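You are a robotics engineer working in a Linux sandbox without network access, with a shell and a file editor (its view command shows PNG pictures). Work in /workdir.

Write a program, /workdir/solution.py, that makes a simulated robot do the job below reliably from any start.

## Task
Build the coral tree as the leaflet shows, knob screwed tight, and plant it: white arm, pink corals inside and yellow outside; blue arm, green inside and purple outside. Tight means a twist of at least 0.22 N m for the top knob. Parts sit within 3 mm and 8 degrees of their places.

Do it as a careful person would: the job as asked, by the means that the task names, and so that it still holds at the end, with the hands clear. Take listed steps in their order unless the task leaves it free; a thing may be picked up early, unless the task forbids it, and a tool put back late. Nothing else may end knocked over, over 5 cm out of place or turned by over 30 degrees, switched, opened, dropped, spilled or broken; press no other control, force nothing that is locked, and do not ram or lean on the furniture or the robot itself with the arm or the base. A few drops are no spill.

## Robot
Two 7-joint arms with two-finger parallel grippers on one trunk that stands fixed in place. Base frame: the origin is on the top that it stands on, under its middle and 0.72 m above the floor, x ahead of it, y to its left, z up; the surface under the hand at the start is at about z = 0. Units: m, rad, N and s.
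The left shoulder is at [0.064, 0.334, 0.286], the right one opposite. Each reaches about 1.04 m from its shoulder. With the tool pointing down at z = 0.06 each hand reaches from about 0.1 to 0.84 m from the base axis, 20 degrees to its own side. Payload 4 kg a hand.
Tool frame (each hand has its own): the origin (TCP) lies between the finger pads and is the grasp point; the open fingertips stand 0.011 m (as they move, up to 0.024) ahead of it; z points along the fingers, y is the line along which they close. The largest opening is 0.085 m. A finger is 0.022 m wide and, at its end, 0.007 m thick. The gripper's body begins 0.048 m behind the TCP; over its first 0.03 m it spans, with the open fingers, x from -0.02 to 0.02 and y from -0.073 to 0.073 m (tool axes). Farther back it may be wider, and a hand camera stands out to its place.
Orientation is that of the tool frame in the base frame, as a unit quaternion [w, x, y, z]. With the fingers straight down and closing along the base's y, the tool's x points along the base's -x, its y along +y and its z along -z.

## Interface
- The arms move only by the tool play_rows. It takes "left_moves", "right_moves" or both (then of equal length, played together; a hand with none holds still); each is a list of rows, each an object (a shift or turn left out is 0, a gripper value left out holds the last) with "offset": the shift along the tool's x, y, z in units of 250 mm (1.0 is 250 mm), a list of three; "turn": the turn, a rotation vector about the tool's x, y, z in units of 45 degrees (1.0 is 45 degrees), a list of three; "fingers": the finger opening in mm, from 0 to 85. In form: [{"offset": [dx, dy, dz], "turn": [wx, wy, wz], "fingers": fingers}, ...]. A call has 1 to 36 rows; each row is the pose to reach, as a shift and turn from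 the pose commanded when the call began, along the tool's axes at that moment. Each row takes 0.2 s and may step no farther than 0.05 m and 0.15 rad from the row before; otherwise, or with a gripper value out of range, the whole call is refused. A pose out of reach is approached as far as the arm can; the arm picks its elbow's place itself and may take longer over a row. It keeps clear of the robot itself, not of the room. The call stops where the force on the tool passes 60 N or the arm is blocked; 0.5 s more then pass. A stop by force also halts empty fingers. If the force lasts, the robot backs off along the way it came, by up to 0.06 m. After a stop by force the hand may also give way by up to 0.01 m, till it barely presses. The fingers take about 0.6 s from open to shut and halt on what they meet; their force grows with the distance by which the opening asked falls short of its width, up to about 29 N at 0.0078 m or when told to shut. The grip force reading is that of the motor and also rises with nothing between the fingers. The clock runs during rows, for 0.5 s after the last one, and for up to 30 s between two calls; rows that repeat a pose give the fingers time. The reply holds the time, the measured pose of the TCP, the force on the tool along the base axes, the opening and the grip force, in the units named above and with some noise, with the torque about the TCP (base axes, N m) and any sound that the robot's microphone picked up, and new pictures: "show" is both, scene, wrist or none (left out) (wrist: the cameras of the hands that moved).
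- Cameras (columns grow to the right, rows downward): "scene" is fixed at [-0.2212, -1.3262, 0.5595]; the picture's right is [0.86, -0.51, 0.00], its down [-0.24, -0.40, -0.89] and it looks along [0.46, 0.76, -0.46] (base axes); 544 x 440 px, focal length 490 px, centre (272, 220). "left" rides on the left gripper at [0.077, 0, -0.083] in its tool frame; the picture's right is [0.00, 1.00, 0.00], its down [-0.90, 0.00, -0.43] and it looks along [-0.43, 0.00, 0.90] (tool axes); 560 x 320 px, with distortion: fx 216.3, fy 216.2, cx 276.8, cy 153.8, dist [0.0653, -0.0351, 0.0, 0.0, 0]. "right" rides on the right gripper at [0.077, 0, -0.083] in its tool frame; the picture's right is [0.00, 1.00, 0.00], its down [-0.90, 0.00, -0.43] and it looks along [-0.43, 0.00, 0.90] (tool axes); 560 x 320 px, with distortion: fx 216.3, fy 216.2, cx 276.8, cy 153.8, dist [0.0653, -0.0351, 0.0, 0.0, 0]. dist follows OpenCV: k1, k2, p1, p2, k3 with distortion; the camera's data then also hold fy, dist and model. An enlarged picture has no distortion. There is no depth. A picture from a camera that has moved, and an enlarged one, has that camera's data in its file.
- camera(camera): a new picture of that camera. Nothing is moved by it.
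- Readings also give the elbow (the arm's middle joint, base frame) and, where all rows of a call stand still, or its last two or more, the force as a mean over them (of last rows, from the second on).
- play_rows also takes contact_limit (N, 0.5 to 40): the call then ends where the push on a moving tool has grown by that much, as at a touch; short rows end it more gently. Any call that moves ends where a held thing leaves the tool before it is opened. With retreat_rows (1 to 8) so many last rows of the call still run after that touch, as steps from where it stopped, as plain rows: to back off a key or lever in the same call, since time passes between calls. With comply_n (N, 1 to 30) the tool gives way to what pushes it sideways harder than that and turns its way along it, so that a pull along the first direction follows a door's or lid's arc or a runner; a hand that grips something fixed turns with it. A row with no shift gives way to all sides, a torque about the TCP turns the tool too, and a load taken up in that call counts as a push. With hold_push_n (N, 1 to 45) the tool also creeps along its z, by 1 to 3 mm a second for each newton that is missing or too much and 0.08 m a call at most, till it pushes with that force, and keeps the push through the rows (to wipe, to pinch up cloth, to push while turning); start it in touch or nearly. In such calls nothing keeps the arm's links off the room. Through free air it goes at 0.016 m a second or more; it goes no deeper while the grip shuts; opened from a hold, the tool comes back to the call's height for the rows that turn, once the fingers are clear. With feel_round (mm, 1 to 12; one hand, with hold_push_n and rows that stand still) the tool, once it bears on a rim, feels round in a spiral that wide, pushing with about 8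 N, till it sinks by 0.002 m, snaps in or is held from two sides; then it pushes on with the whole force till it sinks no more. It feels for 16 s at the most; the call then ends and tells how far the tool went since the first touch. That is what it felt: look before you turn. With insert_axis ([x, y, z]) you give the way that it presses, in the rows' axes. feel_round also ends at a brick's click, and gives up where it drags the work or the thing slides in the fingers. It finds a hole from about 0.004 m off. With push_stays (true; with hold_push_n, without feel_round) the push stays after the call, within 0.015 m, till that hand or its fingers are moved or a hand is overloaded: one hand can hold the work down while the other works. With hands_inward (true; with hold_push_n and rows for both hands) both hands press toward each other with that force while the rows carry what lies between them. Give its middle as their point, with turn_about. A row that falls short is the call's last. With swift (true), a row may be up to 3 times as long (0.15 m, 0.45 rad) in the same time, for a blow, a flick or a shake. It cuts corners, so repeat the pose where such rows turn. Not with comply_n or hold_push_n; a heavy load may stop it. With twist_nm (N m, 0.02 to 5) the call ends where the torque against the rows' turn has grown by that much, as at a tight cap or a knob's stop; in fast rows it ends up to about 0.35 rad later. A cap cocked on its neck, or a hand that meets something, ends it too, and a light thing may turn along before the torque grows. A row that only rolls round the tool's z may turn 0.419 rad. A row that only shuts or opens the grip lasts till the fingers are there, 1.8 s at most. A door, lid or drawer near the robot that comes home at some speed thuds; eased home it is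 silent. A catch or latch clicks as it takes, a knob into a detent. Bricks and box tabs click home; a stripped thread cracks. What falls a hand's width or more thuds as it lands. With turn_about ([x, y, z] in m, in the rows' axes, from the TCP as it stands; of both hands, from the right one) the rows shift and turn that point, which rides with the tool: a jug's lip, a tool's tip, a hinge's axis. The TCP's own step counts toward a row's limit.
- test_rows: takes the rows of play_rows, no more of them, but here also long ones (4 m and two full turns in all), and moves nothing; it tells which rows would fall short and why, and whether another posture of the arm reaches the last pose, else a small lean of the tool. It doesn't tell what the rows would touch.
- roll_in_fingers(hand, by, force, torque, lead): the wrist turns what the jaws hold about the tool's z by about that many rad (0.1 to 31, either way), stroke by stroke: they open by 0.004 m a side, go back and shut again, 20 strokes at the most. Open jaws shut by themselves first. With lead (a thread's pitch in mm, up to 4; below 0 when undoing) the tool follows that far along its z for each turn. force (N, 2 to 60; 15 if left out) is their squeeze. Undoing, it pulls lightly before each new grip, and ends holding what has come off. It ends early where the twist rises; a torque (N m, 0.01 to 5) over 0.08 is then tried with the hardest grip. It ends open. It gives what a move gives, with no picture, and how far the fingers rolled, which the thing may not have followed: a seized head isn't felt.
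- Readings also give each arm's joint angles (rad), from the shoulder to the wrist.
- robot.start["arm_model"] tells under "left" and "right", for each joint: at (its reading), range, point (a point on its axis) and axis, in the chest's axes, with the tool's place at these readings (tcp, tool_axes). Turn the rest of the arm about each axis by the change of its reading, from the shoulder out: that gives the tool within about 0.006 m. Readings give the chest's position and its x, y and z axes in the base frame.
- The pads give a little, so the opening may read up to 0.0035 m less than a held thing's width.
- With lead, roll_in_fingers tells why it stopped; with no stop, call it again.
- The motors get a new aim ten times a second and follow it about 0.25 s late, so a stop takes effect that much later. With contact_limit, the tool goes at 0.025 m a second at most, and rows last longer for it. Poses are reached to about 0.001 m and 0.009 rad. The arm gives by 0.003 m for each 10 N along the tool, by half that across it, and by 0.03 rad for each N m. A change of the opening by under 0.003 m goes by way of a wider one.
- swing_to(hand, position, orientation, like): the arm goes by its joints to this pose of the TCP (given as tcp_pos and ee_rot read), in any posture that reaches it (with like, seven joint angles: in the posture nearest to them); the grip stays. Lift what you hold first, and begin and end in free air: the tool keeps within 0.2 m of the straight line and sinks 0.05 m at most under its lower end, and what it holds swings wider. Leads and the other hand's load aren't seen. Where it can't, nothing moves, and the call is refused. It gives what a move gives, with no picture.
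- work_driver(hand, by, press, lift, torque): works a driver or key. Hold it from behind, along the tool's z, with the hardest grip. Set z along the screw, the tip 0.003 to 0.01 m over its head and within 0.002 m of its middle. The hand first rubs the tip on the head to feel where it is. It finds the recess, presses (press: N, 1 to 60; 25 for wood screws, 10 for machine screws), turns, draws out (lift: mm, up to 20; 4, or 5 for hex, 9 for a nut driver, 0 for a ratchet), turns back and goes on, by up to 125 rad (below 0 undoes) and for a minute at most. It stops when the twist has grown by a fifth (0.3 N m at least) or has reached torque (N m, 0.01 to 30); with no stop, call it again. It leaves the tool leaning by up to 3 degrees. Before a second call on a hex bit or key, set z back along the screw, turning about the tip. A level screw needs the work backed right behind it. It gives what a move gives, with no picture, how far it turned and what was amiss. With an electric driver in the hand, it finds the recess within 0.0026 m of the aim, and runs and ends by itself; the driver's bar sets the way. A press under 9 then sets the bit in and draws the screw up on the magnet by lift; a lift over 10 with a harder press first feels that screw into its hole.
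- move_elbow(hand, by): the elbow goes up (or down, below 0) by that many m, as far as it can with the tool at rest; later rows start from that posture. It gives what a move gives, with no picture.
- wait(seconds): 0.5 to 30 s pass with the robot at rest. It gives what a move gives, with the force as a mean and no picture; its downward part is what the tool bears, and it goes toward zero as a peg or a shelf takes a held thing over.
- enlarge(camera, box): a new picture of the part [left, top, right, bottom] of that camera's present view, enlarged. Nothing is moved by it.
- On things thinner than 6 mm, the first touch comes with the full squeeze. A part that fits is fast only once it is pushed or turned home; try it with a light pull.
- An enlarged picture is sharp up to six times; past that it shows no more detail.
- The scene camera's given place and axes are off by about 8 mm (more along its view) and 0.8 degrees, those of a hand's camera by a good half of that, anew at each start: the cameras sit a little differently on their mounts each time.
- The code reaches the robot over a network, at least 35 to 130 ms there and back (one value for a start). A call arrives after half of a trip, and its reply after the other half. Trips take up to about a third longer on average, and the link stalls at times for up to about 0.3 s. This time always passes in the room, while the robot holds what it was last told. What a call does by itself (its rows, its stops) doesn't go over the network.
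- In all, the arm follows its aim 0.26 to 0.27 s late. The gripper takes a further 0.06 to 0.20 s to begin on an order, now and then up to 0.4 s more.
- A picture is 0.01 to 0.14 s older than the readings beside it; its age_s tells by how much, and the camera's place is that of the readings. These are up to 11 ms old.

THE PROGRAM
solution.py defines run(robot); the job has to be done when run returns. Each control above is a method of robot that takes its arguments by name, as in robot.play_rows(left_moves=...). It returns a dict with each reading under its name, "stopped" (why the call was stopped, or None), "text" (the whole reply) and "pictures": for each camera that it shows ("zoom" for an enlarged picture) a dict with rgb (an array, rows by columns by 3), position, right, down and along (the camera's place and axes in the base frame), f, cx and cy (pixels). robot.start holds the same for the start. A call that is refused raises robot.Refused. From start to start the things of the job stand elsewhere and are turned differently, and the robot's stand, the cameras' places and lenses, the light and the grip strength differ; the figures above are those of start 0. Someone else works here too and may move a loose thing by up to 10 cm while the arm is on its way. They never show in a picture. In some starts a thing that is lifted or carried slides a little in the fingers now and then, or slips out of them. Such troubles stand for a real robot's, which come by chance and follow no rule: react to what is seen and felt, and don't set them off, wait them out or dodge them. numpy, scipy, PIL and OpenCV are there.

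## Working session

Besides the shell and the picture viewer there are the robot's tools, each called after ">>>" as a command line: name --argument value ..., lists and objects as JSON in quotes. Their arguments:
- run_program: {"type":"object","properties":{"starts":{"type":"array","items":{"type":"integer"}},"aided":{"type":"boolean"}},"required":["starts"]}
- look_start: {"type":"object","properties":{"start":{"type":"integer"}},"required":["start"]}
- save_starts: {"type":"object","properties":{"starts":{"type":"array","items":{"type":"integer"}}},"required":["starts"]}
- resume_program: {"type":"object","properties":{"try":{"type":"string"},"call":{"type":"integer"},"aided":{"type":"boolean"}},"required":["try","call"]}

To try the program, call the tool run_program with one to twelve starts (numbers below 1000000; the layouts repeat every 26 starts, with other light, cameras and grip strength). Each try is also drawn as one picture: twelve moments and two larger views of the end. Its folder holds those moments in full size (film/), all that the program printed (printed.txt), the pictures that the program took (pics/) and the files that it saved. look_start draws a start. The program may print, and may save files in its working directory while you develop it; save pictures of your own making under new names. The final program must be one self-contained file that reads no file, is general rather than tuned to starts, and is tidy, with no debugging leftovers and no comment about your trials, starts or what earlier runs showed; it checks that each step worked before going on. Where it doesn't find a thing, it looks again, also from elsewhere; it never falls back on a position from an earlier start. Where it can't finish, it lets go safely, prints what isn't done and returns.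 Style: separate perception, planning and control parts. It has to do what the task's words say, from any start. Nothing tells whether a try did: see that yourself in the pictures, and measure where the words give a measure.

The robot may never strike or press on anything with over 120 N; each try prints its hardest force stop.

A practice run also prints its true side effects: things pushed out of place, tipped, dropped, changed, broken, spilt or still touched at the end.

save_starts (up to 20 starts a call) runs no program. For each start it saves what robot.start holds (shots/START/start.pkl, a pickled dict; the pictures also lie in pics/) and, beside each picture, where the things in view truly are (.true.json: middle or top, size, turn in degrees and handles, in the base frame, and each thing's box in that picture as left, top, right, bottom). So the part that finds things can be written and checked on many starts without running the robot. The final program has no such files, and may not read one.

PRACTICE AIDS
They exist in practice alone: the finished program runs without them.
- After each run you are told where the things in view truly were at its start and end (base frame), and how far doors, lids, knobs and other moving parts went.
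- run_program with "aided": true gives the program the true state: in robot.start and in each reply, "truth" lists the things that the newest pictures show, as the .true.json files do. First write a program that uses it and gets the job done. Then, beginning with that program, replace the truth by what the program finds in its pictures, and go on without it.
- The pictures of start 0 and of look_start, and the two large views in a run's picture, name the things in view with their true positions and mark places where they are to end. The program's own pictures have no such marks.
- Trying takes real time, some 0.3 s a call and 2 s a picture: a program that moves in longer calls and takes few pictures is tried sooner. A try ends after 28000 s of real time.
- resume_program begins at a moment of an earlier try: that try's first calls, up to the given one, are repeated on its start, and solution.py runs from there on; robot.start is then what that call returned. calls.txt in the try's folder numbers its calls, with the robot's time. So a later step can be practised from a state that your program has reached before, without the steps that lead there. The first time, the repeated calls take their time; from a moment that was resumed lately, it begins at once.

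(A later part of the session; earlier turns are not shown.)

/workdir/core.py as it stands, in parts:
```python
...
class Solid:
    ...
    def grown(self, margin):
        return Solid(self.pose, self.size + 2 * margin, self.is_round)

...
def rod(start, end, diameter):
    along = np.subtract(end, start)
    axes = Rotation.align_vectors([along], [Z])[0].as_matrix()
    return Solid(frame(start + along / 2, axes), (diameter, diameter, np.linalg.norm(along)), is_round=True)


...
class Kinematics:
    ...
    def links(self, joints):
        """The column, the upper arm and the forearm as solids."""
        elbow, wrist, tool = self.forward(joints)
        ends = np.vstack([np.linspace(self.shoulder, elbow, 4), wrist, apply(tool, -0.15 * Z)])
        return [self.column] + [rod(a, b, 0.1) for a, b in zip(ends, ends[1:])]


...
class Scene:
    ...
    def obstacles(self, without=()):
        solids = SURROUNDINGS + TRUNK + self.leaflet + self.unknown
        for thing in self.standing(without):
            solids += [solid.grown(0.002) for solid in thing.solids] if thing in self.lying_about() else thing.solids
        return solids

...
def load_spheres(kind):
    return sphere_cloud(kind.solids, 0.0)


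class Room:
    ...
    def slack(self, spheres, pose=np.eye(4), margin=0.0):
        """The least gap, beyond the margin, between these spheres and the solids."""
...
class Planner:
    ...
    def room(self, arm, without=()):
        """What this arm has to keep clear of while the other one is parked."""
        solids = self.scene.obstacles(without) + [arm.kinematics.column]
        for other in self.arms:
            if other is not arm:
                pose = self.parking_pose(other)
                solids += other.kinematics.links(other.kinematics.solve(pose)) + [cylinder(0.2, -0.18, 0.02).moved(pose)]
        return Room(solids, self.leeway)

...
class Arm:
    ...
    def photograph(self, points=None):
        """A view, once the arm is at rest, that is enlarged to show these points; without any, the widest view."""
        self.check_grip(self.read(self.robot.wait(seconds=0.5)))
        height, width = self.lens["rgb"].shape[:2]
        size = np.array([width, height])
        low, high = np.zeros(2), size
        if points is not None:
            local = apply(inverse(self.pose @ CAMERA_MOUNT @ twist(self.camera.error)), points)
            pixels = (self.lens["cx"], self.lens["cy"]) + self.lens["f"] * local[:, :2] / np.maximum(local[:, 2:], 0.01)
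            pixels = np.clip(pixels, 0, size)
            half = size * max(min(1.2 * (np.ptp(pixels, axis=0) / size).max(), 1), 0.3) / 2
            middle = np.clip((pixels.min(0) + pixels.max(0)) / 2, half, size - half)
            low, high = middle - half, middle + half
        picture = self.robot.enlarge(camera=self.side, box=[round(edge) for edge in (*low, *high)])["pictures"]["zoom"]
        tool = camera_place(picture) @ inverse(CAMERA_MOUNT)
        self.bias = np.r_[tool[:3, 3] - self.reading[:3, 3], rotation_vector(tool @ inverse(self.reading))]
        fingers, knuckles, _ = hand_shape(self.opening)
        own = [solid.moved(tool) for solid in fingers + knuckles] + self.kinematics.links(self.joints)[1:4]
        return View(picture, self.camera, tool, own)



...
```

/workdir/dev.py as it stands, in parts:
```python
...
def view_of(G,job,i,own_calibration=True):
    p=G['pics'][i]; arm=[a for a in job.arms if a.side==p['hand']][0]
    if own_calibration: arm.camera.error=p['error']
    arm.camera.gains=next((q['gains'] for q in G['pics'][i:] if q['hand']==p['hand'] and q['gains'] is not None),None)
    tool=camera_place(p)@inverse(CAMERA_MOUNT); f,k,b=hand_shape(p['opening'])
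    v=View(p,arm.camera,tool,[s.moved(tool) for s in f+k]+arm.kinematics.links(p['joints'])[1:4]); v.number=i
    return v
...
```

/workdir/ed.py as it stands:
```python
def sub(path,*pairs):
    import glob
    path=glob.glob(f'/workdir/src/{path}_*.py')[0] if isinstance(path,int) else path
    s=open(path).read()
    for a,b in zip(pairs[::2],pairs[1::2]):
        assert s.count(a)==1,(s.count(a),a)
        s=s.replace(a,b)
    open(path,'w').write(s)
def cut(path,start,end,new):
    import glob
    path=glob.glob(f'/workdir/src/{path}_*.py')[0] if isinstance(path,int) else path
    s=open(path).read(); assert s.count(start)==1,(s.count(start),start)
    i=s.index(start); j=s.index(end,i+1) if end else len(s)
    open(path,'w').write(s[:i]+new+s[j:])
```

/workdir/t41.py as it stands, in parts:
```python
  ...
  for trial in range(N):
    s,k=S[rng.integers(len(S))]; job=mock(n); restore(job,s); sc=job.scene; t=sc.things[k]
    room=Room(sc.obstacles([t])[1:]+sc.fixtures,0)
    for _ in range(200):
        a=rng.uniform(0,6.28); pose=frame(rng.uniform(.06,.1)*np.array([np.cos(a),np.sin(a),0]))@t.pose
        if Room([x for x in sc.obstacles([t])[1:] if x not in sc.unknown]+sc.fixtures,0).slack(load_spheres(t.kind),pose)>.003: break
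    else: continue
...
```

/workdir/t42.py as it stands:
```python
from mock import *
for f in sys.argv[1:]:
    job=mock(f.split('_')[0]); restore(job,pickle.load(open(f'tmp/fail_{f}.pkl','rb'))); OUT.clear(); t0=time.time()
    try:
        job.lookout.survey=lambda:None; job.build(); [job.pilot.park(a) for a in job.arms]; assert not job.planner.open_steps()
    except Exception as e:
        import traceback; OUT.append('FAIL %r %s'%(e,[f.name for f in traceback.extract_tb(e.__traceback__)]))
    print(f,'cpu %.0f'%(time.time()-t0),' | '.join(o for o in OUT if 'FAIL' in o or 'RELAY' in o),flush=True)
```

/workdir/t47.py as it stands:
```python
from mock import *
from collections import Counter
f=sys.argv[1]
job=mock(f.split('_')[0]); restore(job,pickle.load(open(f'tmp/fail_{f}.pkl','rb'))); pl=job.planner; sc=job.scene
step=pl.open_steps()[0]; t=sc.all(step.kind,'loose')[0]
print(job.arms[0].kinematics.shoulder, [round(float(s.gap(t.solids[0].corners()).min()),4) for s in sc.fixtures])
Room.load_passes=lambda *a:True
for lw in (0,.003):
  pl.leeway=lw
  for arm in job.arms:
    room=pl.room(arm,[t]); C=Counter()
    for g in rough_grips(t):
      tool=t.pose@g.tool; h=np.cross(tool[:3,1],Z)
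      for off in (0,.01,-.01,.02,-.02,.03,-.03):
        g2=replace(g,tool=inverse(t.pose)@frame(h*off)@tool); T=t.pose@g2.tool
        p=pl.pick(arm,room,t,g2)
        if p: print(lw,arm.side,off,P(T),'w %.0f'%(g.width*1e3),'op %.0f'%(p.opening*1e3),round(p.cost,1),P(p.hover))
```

```bash
cd /workdir && cat > e1.py <<'EOF'
from ed import *
sub(5,'''        """What this arm has to keep clear of while the other one is parked."""
        solids = self.scene.obstacles(without) + [arm.kinematics.column]
''','''        """What this arm has to keep clear of while the other one is parked. The columns have the widest margin."""
        solids = self.scene.obstacles(without) + [each.kinematics.column.grown(-2 * self.leeway) for each in self.arms]
''')
sub(2,'''        """The column, the upper arm and the forearm as solids."""''','''        """The upper arm, in three pieces, the forearm and the wrist as solids."""''',
'return [self.column] + [rod(a, b, 0.1)','return [rod(a, b, 0.1)')
sub(6,'links(self.joints)[1:4]','links(self.joints)[:3]')
sub('dev.py',"links(p['joints'])[1:4]","links(p['joints'])[:3]")
sub('t41.py',"+sc.fixtures,0).slack(load_spheres(t.kind),pose)>.003","+[a.kinematics.column.grown(-.0115) for a in job.arms],0).slack(load_spheres(t.kind),pose)>.002","rng.uniform(.06,.1)","rng.uniform(.05,.1)")
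EOF
python e1.py && python build.py && time python t42.py 23_x; cat resx.py; grep -a -n "187.2\|249.6" runs/029_start231/log.txt | cut -c1-100 | tail -5
```

```text
23_x cpu 33 top*RELAY:r t-30 o0 g11 c1.5 | pin*RELAY:l t-0 o0 g11 c4.6

import base64 as _b, zlib as _z
_ST, _S = _pk.loads(_z.decompress(_b.b64decode(b'eJzt2Ql4VNXZOPCwCohVq/XTFlusVikKskZwu5SoY41Y674hJjBkAiETk4ksFUQtq1M3Blv3BZdqXdC6oJ91UMGlClpccENRtGCR4lq3Wr47W4BAAnR7/v/n+f2ex+TOveee9z3vOefeCU5sPbNuu6Ks8akuya3qEvGamuiw1FHJ1onomETqpIdaFhUl9u/co3uPDlXR4YkhiaE1Q2ridft3PrVH9z59+/fbp3O38FqPnv33Cdv07tu/z+Bcu2h0SG08kW3WI3Mp/NEz8yPXOt9oeLx2aDRsE57snb3UK/czfzkRrz2zPn+9R59sLz1zPRQ6iNdEqyurK7L59evbN3eyorasrqbQd9hb7uyIeGV1onNZdUVVNJf9fn2zOfft0S/zq2fv3tkMe/bJRSjum/lY3CsM2Kt7n/7FhWFVlcdHZ2/v1bNXNqWe/Yt7Zn4X9w3b1FZWxDaoUf9sj8U9ckPo1be4d6FhU0UKjwpNCiXK1ib/o+FiQ4HW3p+vTu76+uXplT/bqD498qcbFSgzJ8XZ0vTJDbB33+JMen367JeN0rO4T+Zjr8yvbmGJevRqGNXaGvXuVZxt3KdHrqvi4l77De4wNBatS3QOK1SZqIxX5+e3R2Fuswfhvf369is0LRuTTenUng3DzBRhn/y4ezY+UTg7eHAq2SKRihTlJTuuu4RTg1NdIsGSUad9dfurKyLpIbt1G93zovmRYHFR7PULbj8zmtx6nYWcbVzoZ+1B8GH+IH10+aBFH93692hynZWdvSn9Qu+sSPrpyzOuaDgoRMjNYq7xjePejty54y8iwS/zB+n8QTSffH5KU5HgvmXHfr7w1f9Jbtd40YfX8hGS22+w9HOjXvHTh07vG4yPBEt/Mm2/0id+GwkebbvHkn2/e104ov4nbVc+6IVIevasxR0OqrkxEny5+up7un3rhMiAVmG8nabsXRhjdp5z/T2z7wcnvPTc78LAuyzcakh8USR495tP7j/0+meiyW3W2xP5osezNY6klxWP2/biyx6OBM9X9Nt1fPrwcJTr7oxNVb1wJqzkOrslF6NQ7YaDtY07rrt7moixtu7brLeXMoV/7rYF15z/bnL7DbbTOkvt2xtuqtwML/7Vz946YNgpYRHOzZT8e5Hg5afuzdQ8Eny+5/tjXvzm00h6Xq54keDT/GTMbRXO0i2rr2kY6Dq1XzD/5X6TTy6NpF9r3/LNoj89EAne6/Py9WXvfh5Nfmv9nZZL4LvF76zsVNJt7UGw6Ijkd478zZBwXtdut0zbbPeNa722jusVbsM5aX7uotFkm0RtfSKWCZR59bSuLhsVTSW/VV5WVVUWJjE6mhloKtl2aLQ6UZuf1HkPj5jw5eu7h1WsuqBk5rltI8HEwr5rXVc5Lt/qtzMSYbuvIsGdc36+ctL350SCiwutWo0tG52KzD0lP0utE5VViVRpUbLD8Hg8syJqhoxbf0E03FofJhnbe4P8Yt2yIV8N18q4tw8Pd/vybGZrE4vtu4mcYj0jc4/PRYv1Ki2K9W42/tZV8eqKzkPjYRK1heAPvZ2NHkkvLwS/PP+EyQe/phCz4eDWQoMw+NEDmgxeaJYP3n50rDIR7VxWO6oQ+rlHzsqs3kh6VWahLvo4EozJDbQQ+oXMQ2TW4khwQ/WvMys/EkwtNAhD79z0uAvNmhn3vCtvCp+Bz0XS710Sq53def4WjvukzR53u/Kq+vWG/adwn35y/2GR9F+GZ20w7OcLD8+NDbuwBzZj2B3rYvHaRKNxv/DtbKeR9IrCXdOvzc5D0+O+fJ1xH9/0uC9ff9wdqutHlUdrOyfKKgqxX8qXOv1e5p3QepdIUNPEQm84mLjOQj+h6ZFPXH+hd6iprB4ZDry2rKoQ+8ns66dlJP1UZq19dFskuO69M8IX2JGF2Ffd3q7nnu+PXefgdzdl35LZ2CfPbRS7MGkNm7KZ2C8kso+e8NmcfyRvWewjJm5u7I5jo1VV8dHrRy+8ItLzcy/9SHBj/v3aOPrVhWm5+9avw6fBIZsa+e9z306ajb4wu8e3W/sNZsuiNzP2RtG3rqiNRqvXD/50Yas1fEPJB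2m68LfkXrGbGvpt+U3TTPBFuSaR9DOZt80eS7YweDMjbxS8Y019bU1VdP3oz+eXefqx2Z0zz7rwafJRtq6F6Nfmn75ro98Vhu50e7tNDf3u3DeNZqO/lJniPz4aST+btWALozcz9obo0WS7msqhifra8PtG5jtAm7rwZR/NHrZr+NKS3Cl8CtWM7T4kzC7afVR9VaKyrLa2bGwq2XFIbXRovLou/B4xNJGakUq2ybZMJbeqHpZrMiN8t09KlbQoT01JHZPqUtqitNWkVGxqss2wxNiaaOaWlsP7paZNzV1tlWxxYOqoo446Yk0o+6O0KJEqn1ay84VtP9zp8KOfTU88PD1+136fpc+dWXJB1fK3g1R4OdmmNvdNYEpseiZaLLlurFR497GX7XZh/ZkrgyNv7nDYj+qXpgvPvOzdrYfFR1c3c/N2J/W/96mzFqYXf/vjnzw3/NX0JavODvqe/kE6F7os81ps5u428y/qObrbkuCLx4bddsZxK4I/3/mjd8+/Zknu7hbDU5EBE67LfRVqOXRM+OnMosKnseGnkbk5DMNURIfUhV99f59ZEnPPT7aqrSjfMOqgOS0GdW5Z2mpKKnZJsmV9z3ULe/bGCjuw6LMORQAAAAAAAAAAAAAAAAAAAAAAAAAAAAAAAAAAAAAAAAAAAAAAAAAAAAAAAAAAAAAAAAAAAAAAAAAAAAAAAAAAAAAAAAAAAAAAAAAAAAAAAAAAAAAAAAAAAAAAAAAAAAAAAAAAAAAAAAAAAAAAAAAAAAAAAAAAAAAAAAAAAAAAAAAAAAAAAAAAAAAAAAAAAAAAAAAAAAAAAAAAAAAAAAAAAAAAAAAAAAAAAAAAAAAAAAAAAAAAAAAAAAAAAAAAAAAAAAAAAAAAAAAAAAAAAAAAAAAAAAAAAAAAAAAAAAAAAAAAAAAAAAAAAAAAAAAAAAAAAAAAAAAAAAAAAAAAAAAAAAAAAAAAAAAAAAAAAAAAAAAAAAAAAAAAAAAAAAAAAAAAAAAAAAAAAAAAAAAAAAAAAAAAAAAAAAAAAAAAAAAAAAAAAAAAAAAAAAAAAAAAAAAAAAAAAAAAAAAAAAAAAAAAAAAAAAAAAAAAAAAAAAAAAAAAAAAAAAAAAAAAAAAAAAAAAAAAAAAAAAAAAAAAAAAAAAAAAAAAAAAAAAAAAAAAAAAAAAAAAAAAAAAAAAAAAAAAAAAAAAAAAAAAAAAAAAAAAAAAAAAAAAAAAAAAAAAAAAAAAAAAAAAAAAAAAAAAAAAAAAAAAAAAAAAAAAAAAAAAAAAAAAAAAAAAAAAAAAAAAAAAAAAAAAAAAAAAAAAAAAAAAAAAAAAAAAAAAAAAAAAAAAAAAAAAAAAAAAAAAAAAAAAAAAAAAAAAAAAAAAAAAAAAAAAAAAAAAAAAAAAAAAAAAAAAAAAAAAAAAAAAAAAAAAAAAAAAAAAAAAAAAAAAAAAAAAAAAAAAAAAAAAAAAAAAAAAAAAAAAAAAAAAAAAAAAAAAAAAAAAAAAAAAAAAAAAAAAAAAAAAAAAAAAAAAAAAAAAAAAAAAAAAAwL9u5sIWuYNUIlVen2xTW1kRS6TGp7ok29XE6yoTlfHqVGxKbHpp0aRULDkldUyqS2mL0lbhh9S0kp1/seOdkbfHvRJMPDw9ftd+y9J/PTvoe/pDLwWZzgp9NX13t5JOK98pPiKdS+DD4MmH5vyq7YeH5e5uPSw+urnQM6NThw5+44Mg18n+wdUT93xs8i2v50OXVcWrK5q5u9D677d+tGhQ+dFBvrd05u7YnZEBI9tfHroi2XLomFRkwJlHPhtaEH4aG34a2j9/bXjm08i2wzPCfCvrNjbYNrmIXV6eP6rPxAdmB9ss7XbxdV9cn25qQnL5j4oPi1alkm1ry4ZVloUHbcoqokPqUpHgxm8+uf/Q65+J3bNBpEEDWgzq0bK01ZRU7MFpA4v6tPtvLB8AAAAAAAAAAAAAAAAAAAAAAAAAAAAAAAAAAAAAAAAAAAAAAAAAAAAAAAAAAAAAAAAAAAAAAAAAAAAAAAAAAAAAAAAAAAAAAAAAAAAAAAAAAAAAAAAAAAAAAAAAAAAAAAAAAAAAAAAAAAAAAAAAAAAAAAAAAAAAAAAAAAAAAAAAAAAAAAAAAAAAAAAAAAAAAAAAAAAAAAAAAAAAAAAAAAAAAAAAAAAAAAAAAAAAAAAAAAAAAAAAAAAAAAAAAAAAAAAAAAAAAAAAAAAAAAAAAAAAAAAAAAAAAAAAAAAAAAAAAAAAAAAAAAAAAAAAAAAAAAAAAAAAAAAAAAAAAAAAAAAAAAAAAAAAAAAAAAAAAAAAAAAAAAAAAAAAAAAAAAAAAAAAAAAAAAAAAAAAAAAAAAAAAAAAAAAAAAAAAAAAAAAAAAAAAAAAAAAAAAAAAAAAA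AAAAAAAAAAAAAAAAAAAAAAAAAAAAAAAAAAAAAAAAAAAAAAAAAAAAAAAAAAAAAAAAAAAAAAAAAAAAAAAAAAAAAAAAAAAAAAAAAAAAAAAAAAAAAAAAAAAAAAAAAAAAAAAAAAAAAAAAAAAAAAAAAAAAAAAAAAAAAAAAAAAAAAAAAAAAAAAAAAAAAAAAAAAAAAAAAAAAAAAAAAAAAAAAAAAAAAAAAAAAAAAAAAAAAAAAAAAAAAAAAAAAAAA4D9k5oIWuYNUIlVen2xdFR2eSI1PdUm2q4nXVSYq49Wp2JTY9NKiSalYckrqmFSX0halrcIPqWklO99R+eaZ0y98Jdi3elaLh9sck353x12ffi94I8j0lWxTW1kRSzRzd+GuXPwPg24lnVa+U9w1nb279bD46OZC//WUgQevePWDQuig+HcHn3jq3a/nQ5dVxasrmrm70Lqs1/E9ut7aO8j3lg0duzMyYGT7y0NXJFsOHZOKDDjzyGdDC8JPY8NPQ/vnrw3PfBrZdnhGmG9l3cYG2yYXscvL80f1mfjA7GCbpd0uvu6L69NNzUcu/1HxYdGqVLJtbdmwyrLwoE1ZRXRIXSoS3PKrn711wLBTYvdsEGnQgBaDerQsbTUlFXtw2sCiPu3+G6sHAAAAAAAAAAAAAAAAAAAAAAAAAAAAAAAAAAAAAAAAAAAAAAAAAAAAAAAAAAAAAAAAAAAAAAAAAAAAAAAAAAAAAAAAAAAAAAAAAAAAAAAAAAAAAAAAAAAAAAAAAAAAAAAAAAAAAAAAAAAAAAAAAAAAAAAAAAAAAAAAAAAAAAAAAAAAAAAAAAAAAAAAAAAAAAAAAAAAAAAAAAAAAAAAAAAAAAAAAAAAAAAAAAAAAAAAAAAAAAAAAAAAAAAAAAAAAAAAAAAAAAAAAAAAAAAAAAAAAAAAAAAAAAAAAAAAAAAAAAAAAAAAAAAAAAAAAAAAAAAAAAAAAAAAAAAAAAAAAAAAAAAAAAAAAAAAAAAAAAAAAAAAAAAAAAAAAAAAAAAAAAAAAAAAAAAAAAAAAAAAAAAAAAAAAAAAAAAAAAAAAAAAAAAAAAAAAAAAAAAAAAAAAAAAAAAAAAAAAAAAAAAAAAAAAAAAAAAAAAAAAAAAAAAAAAAAAAAAAAAAAAAAAAAAAAAAAAAAAAAAAAAAAAAAAAAAAAAAAAAAAAAAAAAAAAAAAAAAAAAAAAAAAAAAAAAAAAAAAAAAAAAAAAAAAAAAAAAAAAAAAAAAAAAAAAAAAAAAAAAAAAAAAAAAAAAAAAAAAAAAAAAAAAAAAAAAAAAAAAAAAAAAAAAAAAAAAAAAAAAAAAAAAAAAAAAAAPgPmfnerrmDVCJVXl+fbF9WO2rIqPiwaFVqfKpLbHX4I9myLJEanOoSCVYc+szDe6dejQRLSyZOPfrKryLBo1vfv6pidLtI8OH+fUpeHLlXJD372gE3TJnwXiT48uN2p+583AWRAa2+2Our73b8OJpsU1tWXRHNdJXpbW67+CGX/HjqxZEB+YNo9myLXz/x9aK6lyMD8gfRptsG17/1YL8rjymKDGh98OrTn+qYaKbt3KITdtn+8G+uiwzIHzTRNsyyJl5ZnShkGdw55+crJ31/TiR46fuZox9E0nOrfhhr/+LMXAqzj7rxt48e98fw8unXfK/dFS0jhcLmLj+2/4+fHHvzfZHgT12Sy1vdFXbz5OTH9px49U9zl58ZkLn9+Ejw1C27/vmKF/eJBIsn9hk1/+X+ucuvtP3VnIee3D4S3PXe07vuuOwP4Zmul/d4ZJtVuctLRp321e2vroikT5qReHjEhHA6XvnlfW88EezY6PLg8enDz3nm0jDcb55857wBc8JBti4bU1lXGGMh5bUH6Q/XHcSfWx32xuChUyPB8v5zV6766pBGY3z5qtFXjDz67kj6pXzAYOWnU/7+4O6zcpeX/WB6+5ZvtogE78/Yeumbi6aFNZt23V7HHFeWu/x+rh6R9LJ858Ftl85qc+yeO+fvLlTo/Yvmtz43HqbW+9auPY7vlb/7sA+zJYqkB+XH2JB5NNm2rqpyWDQ7ymk50WSrxNCa3FpeEi+KvX7B7ZH0kN26je550fxIcM/iup3/fvTh0WT7RDxeNaRsTLShQoVe16lQPnJ0vQIGhXaFfDaZZX3skXCLjdi9RVFRNtDiC58+dU3rE8P8xh017oETSsLyLurw1b5tbokEn+/+q1mPbT81kp634uuihx8pjwSf9s8s/wmRua2Kn7q3/0nbRUf8KNfP/8P7a0T3tSk2bK70xjfXHdlq7R9erpm1uMNBZzbeXIMWfXTr18vDon1ZGzm03+pwG3Wed+VNy47LXV7wzfTXHvzslEj61T8ddcCCvr8Nt8d25eEtt+U3V6bLmhsj6bfDX+FxJHgh1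01+94x8MDmhyx7hutyv9IlbVl8TbuFVmT08O7r+8llWPG7biy97OBI8/MIpk6bMeDMc4X5rR7jh1grW21qL2/4tdVjdeZFg1es/fP69MwauP8L0a9PPfLPyjnARzMtssdkfR9If3DbssS/2uy9397s/+PjdC6fXhg/mMzKn+0XSjy/59d/2HrEid/efM7vwhqvCdpdkKlAcjvCY48KWj+fufq+wH5ffkNnBP4+kv1v8zspOJd1yd+c/RIKuhYOGRTtiQG6EhW01YmB++W5YlnT2qVj/o+iIQ9ZWZSPbad3QG9lOXde5HBQyK5xddzvV12feWG0Tscrqiuz27ZJsU5coqx6Wik2JTS8tmpSKJaekjkl1KW1R2rq09eRULDWtZOJDq5+6+f0ZxwcH7jW8+z/WrE4XMlhz+LLhsx9cFByQOx88nm9XuJ48u/+B8RlLG9qv78Ng4+c3bJd5+R6VbFMVj9dFw+MuyXblVfXRzuG7uNm0b1tWf+SaMN3v7DDutNizRzSk8Y982k/kzgez8u0K16dvIu2T+t/71FmPpDeRfi7t0qJk2+GViUR0WDbx9qNjlYlNZ160/8z+919YGmw94UcDw8waIhUyb507n+7VP9eucP2Czcr8rs3MfMTZ4ZrMZN2hun5UebS2c6Ksotm0L8/Pf99G66SQ9r75dfJKo3WyqbSf+/zYZTddOW9L026XiNd0HlkdL2826d733nfKjnevDDp0f7nVie2XNgQpLO72ufPpffPtNjfpHc6f+8frD31iS5NunagtG9tswo9MvaFowB6r0/veVffAs7ULGhLoctDNkXfO/FPQI3c+SOfbFa5POffxmn0ff2KDhP++JmP1lu3GEXX5fL9VXlZVVVaX6Dw6WlkRSzSbeff8urjww+z8N2Sy4OKbfnDw/y4KOn6UWxd7NVo/h6zs+kq/C95ostRfTRjxcGLG1C0s9Yhrwt+bk+7kRul2b7HbnT+csyjYsYl0x5w/uOPAt9/5N6eb3LoqXl3ReWg8LHdts2WekN9e+zaxDbvkt+HKLdyG/2SZ79hEmf9T6V5QtfzrWz+6Z0vL3LEuFq9NbE6de+cTe+vj9RMrJN79k9y62TvfbnMTv2pe59m1sUe3OPGx0aqq+Ogw89qyqubf5/knw96NniDPD5w0/q9/fjnonn+C/KHREyQ5fNis1b+dv0Hin+afIHf/tGPLvadctnmJt2l4hHSsqa+tqYr+C4kPXbRwyCs7NJ3453s+duKcG579dyfeoaayeuRmpP3Mr8//2yXnXhp8duDSX37VZ0VwyO4D9ntq5bvp7w176/HLWy4K3jpp4fhxkRlBeZ+H1zy/6t30mPk73LJ97xXpXU99ceK4rR9Pb7fL1ff3/SZ8bu436MhHgxOCe/vufEeH2Vekf/HAfdueO/mGzUp77RN764raaLR6M9Ju6kXzj+oLd7/9yyebfNGcd9UPD44vebLJF80D/1S1Rzy7iedIU4vjwte7fvrBPs83uThW3Hvj8kfGPfZvXhwj5v2T6f7k5RW33/H7hU2me2x9y6umJJ7+d6f7xj+Z7qs/+/r0V659usl0d3pj3rSbl839d6f74ibSfeqSY6c9e/Xz6c733bPTjsv/2hD+3umzii8L39275M4H8/LtCtfvem35IXu22/Crxpp8ulv0UmmZfzZHk63rasqqU7FJybZ1Q8sy75UZqdglyZbD+6WmTc0l3yo286ijjjoiEyX7ozS8r7yk3QNL7j31oKF/Tacmh61GtGxZVDSiTfijpN0Fd0/4n7mTH8xdmJxKblUVLRteFc3+y1xzhWm316iffe8nHzQMYOzReyQWbf1m8NLZC3Y8eMdlQeOBFI4ePqn9Q2tmvZ3Ot28oUKG/JcsfPeu18j9sVmE2zK/VpGx2O/fOejyoOajD4lk1S4KfDrxq1cJHXsreNbn5P5ka5Vuw14Cq/d4e1/j8huNqKt9CRv/auE46Y+7Jh773l4Zx5Xp94V8Y10WVX+z6hw6fNTmuTeX7/Ukrfz7n+/P/xXG9s8+28yb9pZDFdgNyvRbmK5rcqr46/ANsdPWmVuX5gy/+dEbXiw4sRB1486g1h1868cBCnfKrLL3VaTv23vPmSw4srMI7Dr2hT/neH/+XVmXu9ydbsCoL+TaenT75ceXPp9dvF27yJ28p26PTl/+lVVkY1+avykbzlW5ivoJG8xUk//cfx435zv3B/yfz1ZBfo/kKGs/XX167bVjvG5c2kfd/Z74y/9uidlTuX/Uy/8rXJlpbG9/YXzBtc931OGbyN9dc9OM9gp+cfsmDp7x4dDD8rpfmfTL0nODGNxbULup8dlC77+l7nfFJNL3gtsf/9lC3s7Jhkm0qyiqr6zbSaybJzCutT/OvtGklHYuKJgY1Pzg3a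P/M+Fyf21TWDQlfi5XltWWZfyibWj+16aSL5pzU7eS+B6WLlrZa+e2DuqaLzovPm/nSgcG2sXTdObNKgpE7bB+5qvfwdKd9aurquv60iYqunfFVSyd1eqzo9WDgNt+9dpdWq9Ln3rRs8U59hqd79D3w+d8teSJILBo2e7fw/HZ1+xwQtktvc97ZJz50RUk6ueTkIYfc8U56wrbvLn7xnpL0LrN61D/aa3hw1aWnfvl5+Fds8g9DR/x6/hubNePhF5rM/+Woabmx7zSFgb//eLLHOTNPDI55fb9P7t/luPSM+y466/rOZ6e/er37Ye8vPC/YreayjxOrzgx2uLjrwDu+88tsxyNGb7TLcKpGTAivhHPxyYHnBJn/Fs6bmLvjvPD81PppzUzAJ2PfHTO4JJh4xrjTOnQ6Jiiqe6RXvzsOSEfKf5zeatyxQfe5l479Wcng9Kmdpp7f5ZAzNjkBV97Z8vaxu65Of3hHefVzyxYEnc6pLrn2tBHpYW/9uGj0m08G2z5V9con4fn6nV5ZeN6uq4N9zu0049kbStO7J4aWP73myfTwWa+XtG4TC0af++VFNemT05+OPfixz8IJePbaqUf/ZszczZyAaP3kVPf/A/zKutg=')))
_SEED = 1
_ga = _Spy.__getattr__
def _ga2(s, n):
    return {**_ST, **{k: v for k, v in s._r.start.items() if k.startswith(("left_", "right_"))}} if n == "start" else _ga(s, n)
_Spy.__getattr__ = _ga2
def _survey(self):
    s, S, B = self.scene, _S, {k.name: k for k in KIT}
    s.things = [Thing(B[n], p.copy(), None, st) for n, p, b, st in S["things"]]
    for t, (n, p, b, st) in zip(s.things, S["things"]): t.base = None if b is None else s.things[b]
    s.span = S["span"]; s.leaflet = [Solid(*x) for x in S["leaflet"]]; s.unknown = [Solid(*x) for x in S["unknown"]]
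    for a, (c, parked, bias, aim) in zip(self.arms, S["arms"]):
        a.camera.__dict__.update(c); a.is_parked, a.bias, a.aim = parked, bias, aim
        a.read(a.robot.wait(seconds=0.5))
    _JOB[0].is_tight = bool(s.all(KNOB, "fitted"))
    if "_RNG" in globals(): _RNG.append(np.random.default_rng(_SEED))
Lookout.survey = _survey
85: 187.2 candidates tray 0.0s []
109: 249.6   pic 21 hunt/inspect/glance/look_at bias [-0.36 -0.17  0.1  -0.81 -1.11  1.77]
110: 249.6 candidates ballast weight 4.4s [(0.65, '[ 119.6 -266.9    0. ] yaw -179.4')]
111: 249.6 LOST ballast weight
112: 249.6 candidates ballast weight 0.0s []
real	0m33.434s
user	0m33.548s
sys	0m0.036s
```

```bash
cd /workdir && sed -i 's/s,k=S\[rng.integers(len(S))\]/s,k=S[rng.integers(len(S) if trial%2 else 3)]/' t41.py && (python t41.py 71 20 $(seq 0 12) > tmp/o1.txt 2>&1 &) ; python t41.py 72 20 $(seq 13 25) > tmp/o2.txt 2>&1; sleep 120; cat tmp/o1.txt tmp/o2.txt | grep -a -c cpu;  cat tmp/o1.txt tmp/o2.txt | grep -a FAIL | cut -c1-250
```

```text
Still running in the background as job /tmp/bash_jobs.1000/5cf818bafbd7 (pid 10549).
```

```bash
cd /workdir && cat /tmp/bash_jobs.1000/5cf818bafbd7/stdout; pgrep -f t41.py
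```

```text
546
13 10 ballast weight [ 149. -266.] cpu 3 FAIL Mishap('no hand can bring the ballast weight to its place')
```

```bash
cd /workdir && sed -i '/Room.load_passes=lambda/d' t47.py && python t47.py 13_10 | cut -c1-150 | head -20; cat tmp/o1.txt tmp/o2.txt | grep -a -v full | awk '{for(i=1;i<=NF;i++) if ($i ~ /^c[0-9]/ && substr($i,2)+0>7) {print; break}}' | cut -c1-200 | head -40
```

```text
[ 0.06 -0.33  0.29] [0.2043, 0.2052, 0.2245, 0.0138, 0.5048]
0 18 ballast weight [ 171. -317.] cpu 6 bal*RELAY:l t-12 o2 g11 c7.6 | bal:l t30 o0 g11 c1.4
1 16 ballast weight [ 148. -320.] cpu 8 bal*RELAY:l t-22 o4 g11 c7.5 | bal:r t-0 o0 g11 c3.3
2 6 ballast weight [ 238. -288.] cpu 7 bal*RELAY:r t-25 o-8 g11 c13.0 | bal:l t38 o-0 g11 c4.3
2 8 ballast weight [ 397. -293.] cpu 12 bal*RELAY:r t-30 o-6 g11 c4.2 | bal:r t-12 o-0 g11 c0.5 | bal*RELAY:l t-0 o0 g8 c15.2 | bal:l t30 o0 g11 c3.2
6 17 short collar [ 288. -275.] cpu 13 sho*RELAY:r t-45 o-13 g11 c10.5 | sho:r t-12 o-3 g11 c0.9
7 3 ballast weight [ 124. -418.] cpu 9 bal*RELAY:r t-45 o-4 g8 c11.4 | bal:r t-0 o-0 g11 c2.0
12 1 short collar [ 449. -571.] cpu 12 sho*RELAY:r t45 o-10 g11 c9.7 | sho:r t-0 o0 g11 c0.8
12 17 short collar [ 383. -566.] cpu 12 sho*RELAY:r t-25 o6 g11 c9.1 | sho:r t-0 o-0 g11 c0.8
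13 16 ballast weight [ 167. -397.] cpu 7 bal*RELAY:r t-30 o0 g11 c7.3 | bal:l t30 o-0 g11 c3.5
15 18 ballast weight [ 140. -391.] cpu 9 bal*RELAY:r t-45 o5 g7 c12.2 | bal:r t-38 o-0 g11 c2.6
16 2 ballast weight [ 110. -530.] cpu 8 bal*RELAY:r t-30 o-6 g11 c7.5 | bal*RELAY:r t-30 o-6 g11 c5.7 | bal:l t-22 o0 g11 c4.1
16 4 ballast weight [ 112. -500.] cpu 8 bal*RELAY:r t-30 o-6 g11 c7.4 | bal*RELAY:r t-30 o-6 g11 c5.7 | bal:l t-22 o0 g11 c4.1
18 6 ballast weight [ 371. -262.] cpu 16 bal*RELAY:r t-25 o8 g7 c7.9 | bal:r t-12 o0 g11 c0.5
18 18 ballast weight [ 275. -298.] cpu 7 bal*RELAY:l t12 o0 g11 c7.7 | bal:l t30 o0 g11 c1.2
19 9 long collar [  94. -251.] cpu 16 lon*RELAY:r t-45 o2 g11 c10.6 | lon:r t-48 o12 g11 c1.2
22 10 ballast weight [ 143. -287.] cpu 7 bal*RELAY:l t-30 o-6 g11 c7.9 | bal:l t-22 o-0 g11 c1.1
24 0 ballast weight [ 113. -252.] cpu 8 bal:l t-30 o-0 g11 c7.3
24 11 ballast weight [ 145. -268.] cpu 9 bal*RELAY:l t-22 o-4 g11 c7.6 | bal:l t30 o-0 g11 c1.4
25 8 ballast weight [ 147. -304.] cpu 10 bal*RELAY:r t-45 o-18 g11 c13.3 | bal:l t-22 o0 g11 c3.4
25 16 ballast weight [ 129. -278.] cpu 8 bal*RELAY:l t-30 o-6 g11 c7.6 | bal:l t-22 o0 g11 c1.1
```

```bash
cd /workdir && for r in runs/02[6-9]_*; do grep -a -B1 "LOST \(tray\|stand\)" $r/log.txt | grep -a seen | sed -e "s|^|${r:5} |" -e 's/ tool.*//' ; done; echo; grep -a -h "seen tray sight[12]" runs/02[6-9]_*/log.txt | awk '{print $4,$6}' | sort | awk '{a[$1]=a[$1]" "$2} END{for(k in a) print k,a[k]}' | cut -c1-900
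```

```text
029_start221  825.5     seen tray sight2 q 0.60 sight 0.67 col 0.69 d [-0.79 -4.07  0.  ]
029_start229   85.2     seen tray sight2 q 0.42 sight 0.99 col 0.97 d [ 1.38 -1.51  0.  ]
029_start231  187.2     seen tray sight1 q 0.30 sight 0.56 col 0.87 d [1.07 2.33 0.  ]

sight1  0.30 0.60 0.70 0.82 0.82
sight2  0.42 0.46 0.47 0.49 0.50 0.51 0.51 0.52 0.52 0.52 0.52 0.52 0.52 0.52 0.53 0.53 0.53 0.53 0.53 0.53 0.53 0.54 0.54 0.54 0.54 0.55 0.55 0.55 0.55 0.56 0.57 0.57 0.57 0.57 0.57 0.57 0.57 0.58 0.58 0.58 0.59 0.59 0.59 0.59 0.59 0.60 0.60 0.60 0.60 0.61 0.61 0.62 0.62 0.62 0.62 0.62 0.63 0.63 0.63 0.63 0.65 0.65 0.66 0.66 0.69 0.70 0.74 0.76 0.77
```

```bash
cd /workdir && python build.py logx.py
```

```text
(no output)
```

>>> run_program --starts '[231,232]'

```text
start 231: the program ran to its end; ended at 1259 s after 548 calls; force stops 0; side effects: none; picture: runs/030_start231/film.png
truly, at the start (base frame, m): ballast weight middle [0.19, -0.291, 0.008], turned -92.0 degrees; ballast weight middle [0.41, -0.365, 0.008], turned -81.0 degrees; white arm middle [0.209, -0.913, 0.006], turned 8.0 degrees; long collar middle [0.192, -0.682, 0.025], turned -119.0 degrees; blue arm middle [0.258, -0.813, 0.006], turned 3.0 degrees; short collar middle [0.335, -0.696, 0.013], turned -113.0 degrees; number tag middle [0.413, -0.716, 0.004], turned -86.0 degrees; pink coral middle [0.108, -0.201, 0.033], turned -83.0 degrees; pink coral middle [0.208, -0.132, 0.033], turned -33.0 degrees; yellow coral middle [0.261, -0.125, 0.041], turned -83.0 degrees; yellow coral middle [0.162, -0.195, 0.041], turned -33.0 degrees; green coral middle [0.101, -0.146, 0.029], turned -83.0 degrees; green coral middle [0.215, -0.187, 0.029], turned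 -33.0 degrees; purple coral middle [0.154, -0.139, 0.037], turned -83.0 degrees; purple coral middle [0.269, -0.181, 0.037], turned -33.0 degrees; top knob middle [0.275, -0.329, 0.018], turned -124.0 degrees
truly, at the end (base frame, m): ballast weight middle [0.289, -0.448, 0.02], turned -90.0 degrees; ballast weight middle [0.29, -0.593, 0.02], turned 90.0 degrees; long collar middle [0.29, -0.521, 0.099], turned 0.0 degrees; white arm middle [0.29, -0.521, 0.068], turned -90.0 degrees; long collar middle [0.29, -0.52, 0.037], turned -90.0 degrees; blue arm middle [0.29, -0.521, 0.13], turned 0.0 degrees; short collar middle [0.29, -0.521, 0.148], turned -90.0 degrees; number tag middle [0.29, -0.521, 0.165], turned -91.0 degrees; pink coral middle [0.29, -0.601, 0.083], turned 151.0 degrees; pink coral middle [0.291, -0.441, 0.083], turned 15.0 degrees; yellow coral middle [0.291, -0.391, 0.091], turned -76.0 degrees; yellow coral middle [0.29, -0.651, 0.091], turned 166.0 degrees; green coral middle [0.351, -0.521, 0.141], turned 165.0 degrees; green coral middle [0.23, -0.521, 0.141], turned 166.0 degrees; purple coral middle [0.4, -0.522, 0.148], turned -150.0 degrees; purple coral middle [0.18, -0.52, 0.148], turned -176.0 degrees
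Trying again, as the long collar has slipped out of the fingers.
The coral tree is built, tight and planted.
sim 1259 s, real 1428 s, 548 calls, 80 pictures

start 232: the program ran to its end; ended at 318 s after 122 calls; force stops 0; side effects: none; picture: runs/030_start232/film.png
truly, at the start (base frame, m): ballast weight middle [0.165, -0.335, 0.008], turned -81.0 degrees; ballast weight middle [0.417, -0.357, 0.008], turned -117.0 degrees; long collar middle [0.111, -0.737, 0.025], turned -70.0 degrees; white arm middle [0.316, -0.912, 0.006], turned -9.0 degrees; long collar middle [0.179, -0.707, 0.025], turned -104.0 degrees; blue arm middle [0.208, -0.816, 0.006], turned -5.0 degrees; short collar middle [0.235, -0.733, 0.013], turned -54.0 degrees; number tag middle [0.407, -0.64, 0.004], turned -64.0 degrees; pink coral middle [0.293, -0.211, 0.033], turned -94.0 degrees; pink coral middle [0.405, -0.163, 0.033], turned -44.0 degrees; yellow coral middle [0.459, -0.167, 0.041], turned -94.0 degrees; yellow coral middle [0.347, -0.215, 0.041], turned -44.0 degrees; green coral middle [0.298, -0.155, 0.029], turned -94.0 degrees; green coral middle [0.401, -0.219, 0.029], turned -44.0 degrees; purple coral middle [0.351, -0.159, 0.037], turned -94.0 degrees; purple coral middle [0.455, -0.223, 0.037], turned -44.0 degrees
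truly, at the end (base frame, m): ballast weight middle [0.165, -0.335, 0.008], turned -81.0 degrees; ballast weight middle [0.417, -0.357, 0.008], turned -117.0 degrees; long collar middle [0.111, -0.737, 0.025], turned -70.0 degrees; white arm middle [0.316, -0.912, 0.006], turned -9.0 degrees; long collar middle [0.179, -0.707, 0.025], turned -104.0 degrees; blue arm middle [0.208, -0.816, 0.006], turned -5.0 degrees; short collar middle [0.235, -0.733, 0.013], turned -54.0 degrees; number tag middle [0.407, -0.64, 0.004], turned -64.0 degrees; pink coral middle [0.293, -0.211, 0.033], turned -94.0 degrees; pink coral middle [0.405, -0.163, 0.033], turned -44.0 degrees; yellow coral middle [0.459, -0.167, 0.041], turned -94.0 degrees; yellow coral middle [0.347, -0.215, 0.041], turned -44.0 degrees; green coral middle [0.298, -0.155, 0.029], turned -94.0 degrees; green coral middle [0.401, -0.219, 0.029], turned -44.0 degrees; purple coral middle [0.351, -0.159, 0.037], turned -94.0 degrees; purple coral middle [0.455, -0.223, 0.037], turned -44.0 degrees
Giving up, as the white arm is not to be found.
Not done: ballast weight, ballast weight, long collar, white arm, long collar, blue arm, short collar, number tag, top knob, pink coral, pink coral, yellow coral, yellow coral, green coral, green coral, purple coral, purple coral, tightening the knob.
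sim 318 s, real 321 s, 122 calls, 36 pictures
```

```bash
cd /workdir && grep -a "candidates" runs/030_start232/log.txt | cut -c1-210 | head -24; cat ov.py; python ov.py 030_start232 "[1,2,6,7]" 2 1
```

```text
  15.9 candidates stand 0.2s [(0.49, '[ 289.4 -527.7    0. ] yaw 89.8')]
  39.0 candidates stand 0.2s [(0.49, '[ 289.4 -527.7    0. ] yaw 89.8')]
  39.0 candidates stand 0.2s [(0.51, '[ 288.8 -504.6    0. ] yaw 90.9'), (0.39, '[ 245.9 -559.1    0. ] yaw -0.4')]
  39.0 candidates stand 0.2s [(0.49, '[ 288.  -520.7    0. ] yaw 88.7')]
  39.0 candidates stand 0.2s []
  45.3 candidates stand 0.1s []
  58.9 candidates stand 0.2s [(0.6, '[ 296.9 -520.6    0. ] yaw 89.5')]
  79.5 candidates stand 0.2s [(0.6, '[ 296.9 -520.6    0. ] yaw 89.5')]
  79.5 candidates stand 0.2s [(0.49, '[ 288.7 -504.7    0. ] yaw 89.9'), (0.4, '[ 245.3 -559.6    0. ] yaw -0.1')]
  79.5 candidates stand 0.2s [(0.49, '[ 287.4 -520.3    0. ] yaw 89.5')]
  79.5 candidates stand 0.2s []
  99.5 candidates blue arm 0.9s [(0.47, '[ 203.5 -818.1    0. ] yaw 174.3'), (0.29, '[ 181.7 -813.2    0. ] yaw 174.7'), (0.24, '[ 231.1 -818.8    0. ] yaw 174.2')]
  99.5 candidates white arm 1.0s [(0.53, '[ 312.8 -917.     0. ] yaw 171.3'), (0.29, '[ 396.  -929.9    0. ] yaw 171.2')]
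  99.5 candidates number tag 0.8s [(0.31, '[ 413.8 -638.8    0. ] yaw 23.2')]
  99.5 candidates top knob 0.2s [(0.55, '[ 321.7 -356.4    0. ] yaw -14.0'), (0.42, '[ 323.3 -335.     0. ] yaw 7.1')]
  99.5 candidates tray 0.8s [(0.57, '[ 371.2 -183.1    0. ] yaw 175.6'), (0.22, '[ 416.3 -186.5    0. ] yaw 175.7')]
  99.5 candidates ballast weight 2.4s [(0.58, '[ 157.4 -337.5    0. ] yaw 8.7'), (0.47, '[ 157.9 -314.9    0. ] yaw 9.5'), (0.42, '[ 419.4 -340.1    0. ] yaw -27.4'), (0.41, '[ 168.3 -326.7    0. ] yaw -171.7')
  99.5 candidates long collar 1.2s [(0.38, '[ 172.9 -702.6    0. ] yaw 75.3'), (0.3, '[ 102.8 -732.8    0. ] yaw 21.8'), (0.24, '[259.9 -15.1   0. ] yaw 0.8'), (0.21, '[ 171.9 -718.4    0. ] yaw 81.9')]
  99.5 candidates short collar 1.1s [(0.37, '[366.1 213.5   0. ] yaw 76.5'), (0.35, '[ 410.3 -342.8    0. ] yaw 58.6'), (0.34, '[ 434.8 -355.2    0. ] yaw 78.5'), (0.29, '[ 230.9 -735.9    0. ] yaw 39.4')]
  99.5 candidates blue arm 1.0s [(0.47, '[ 203.5 -818.1    0. ] yaw 174.3'), (0.29, '[ 181.7 -813.2    0. ] yaw 174.7'), (0.24, '[ 231.1 -818.8    0. ] yaw 174.2')]
 170.7 candidates blue arm 0.5s [(0.7, '[ 207.8 -815.3    0. ] yaw 175.4')]
 170.7 candidates white arm 1.3s [(0.53, '[ 312.8 -917.     0. ] yaw 171.3'), (0.29, '[ 396.  -929.9    0. ] yaw 171.2')]
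 187.2 candidates white arm 0.5s [(0.41, '[ 314.5 -910.3    0. ] yaw 171.6'), (0.22, '[ 389.6 -923.7    0. ] yaw 172.0')]
 190.9 candidates white arm 0.2s []
from dev import *
G,job=load(sys.argv[1]); ims=[]; L=G['pics']; idx=[i for i in eval(sys.argv[2]) if i<len(L)]
a=sys.argv[3:]+[None]*3
for i in idx:
    v=view_of(G,job,i); im=v.raw.copy(); p=L[i]
    if a[2]!='load':
      for n,pose,st in p['things']:
        if st!='held': wire(v,im,[s.moved(pose) for s in BYNAME[n].solids[:1 if BYNAME[n] in CORALS else 3]])
    if p['load']: wire(v,im,[s.moved(v.tool@p['load'][1]) for s in BYNAME[p['load'][0]].solids[:1]],(255,0,0))
    ims.append(im)
sheet(ims,'tmp/a.png',int(a[0] or 4),float(a[1] or .7),[str(i) for i in idx])
```

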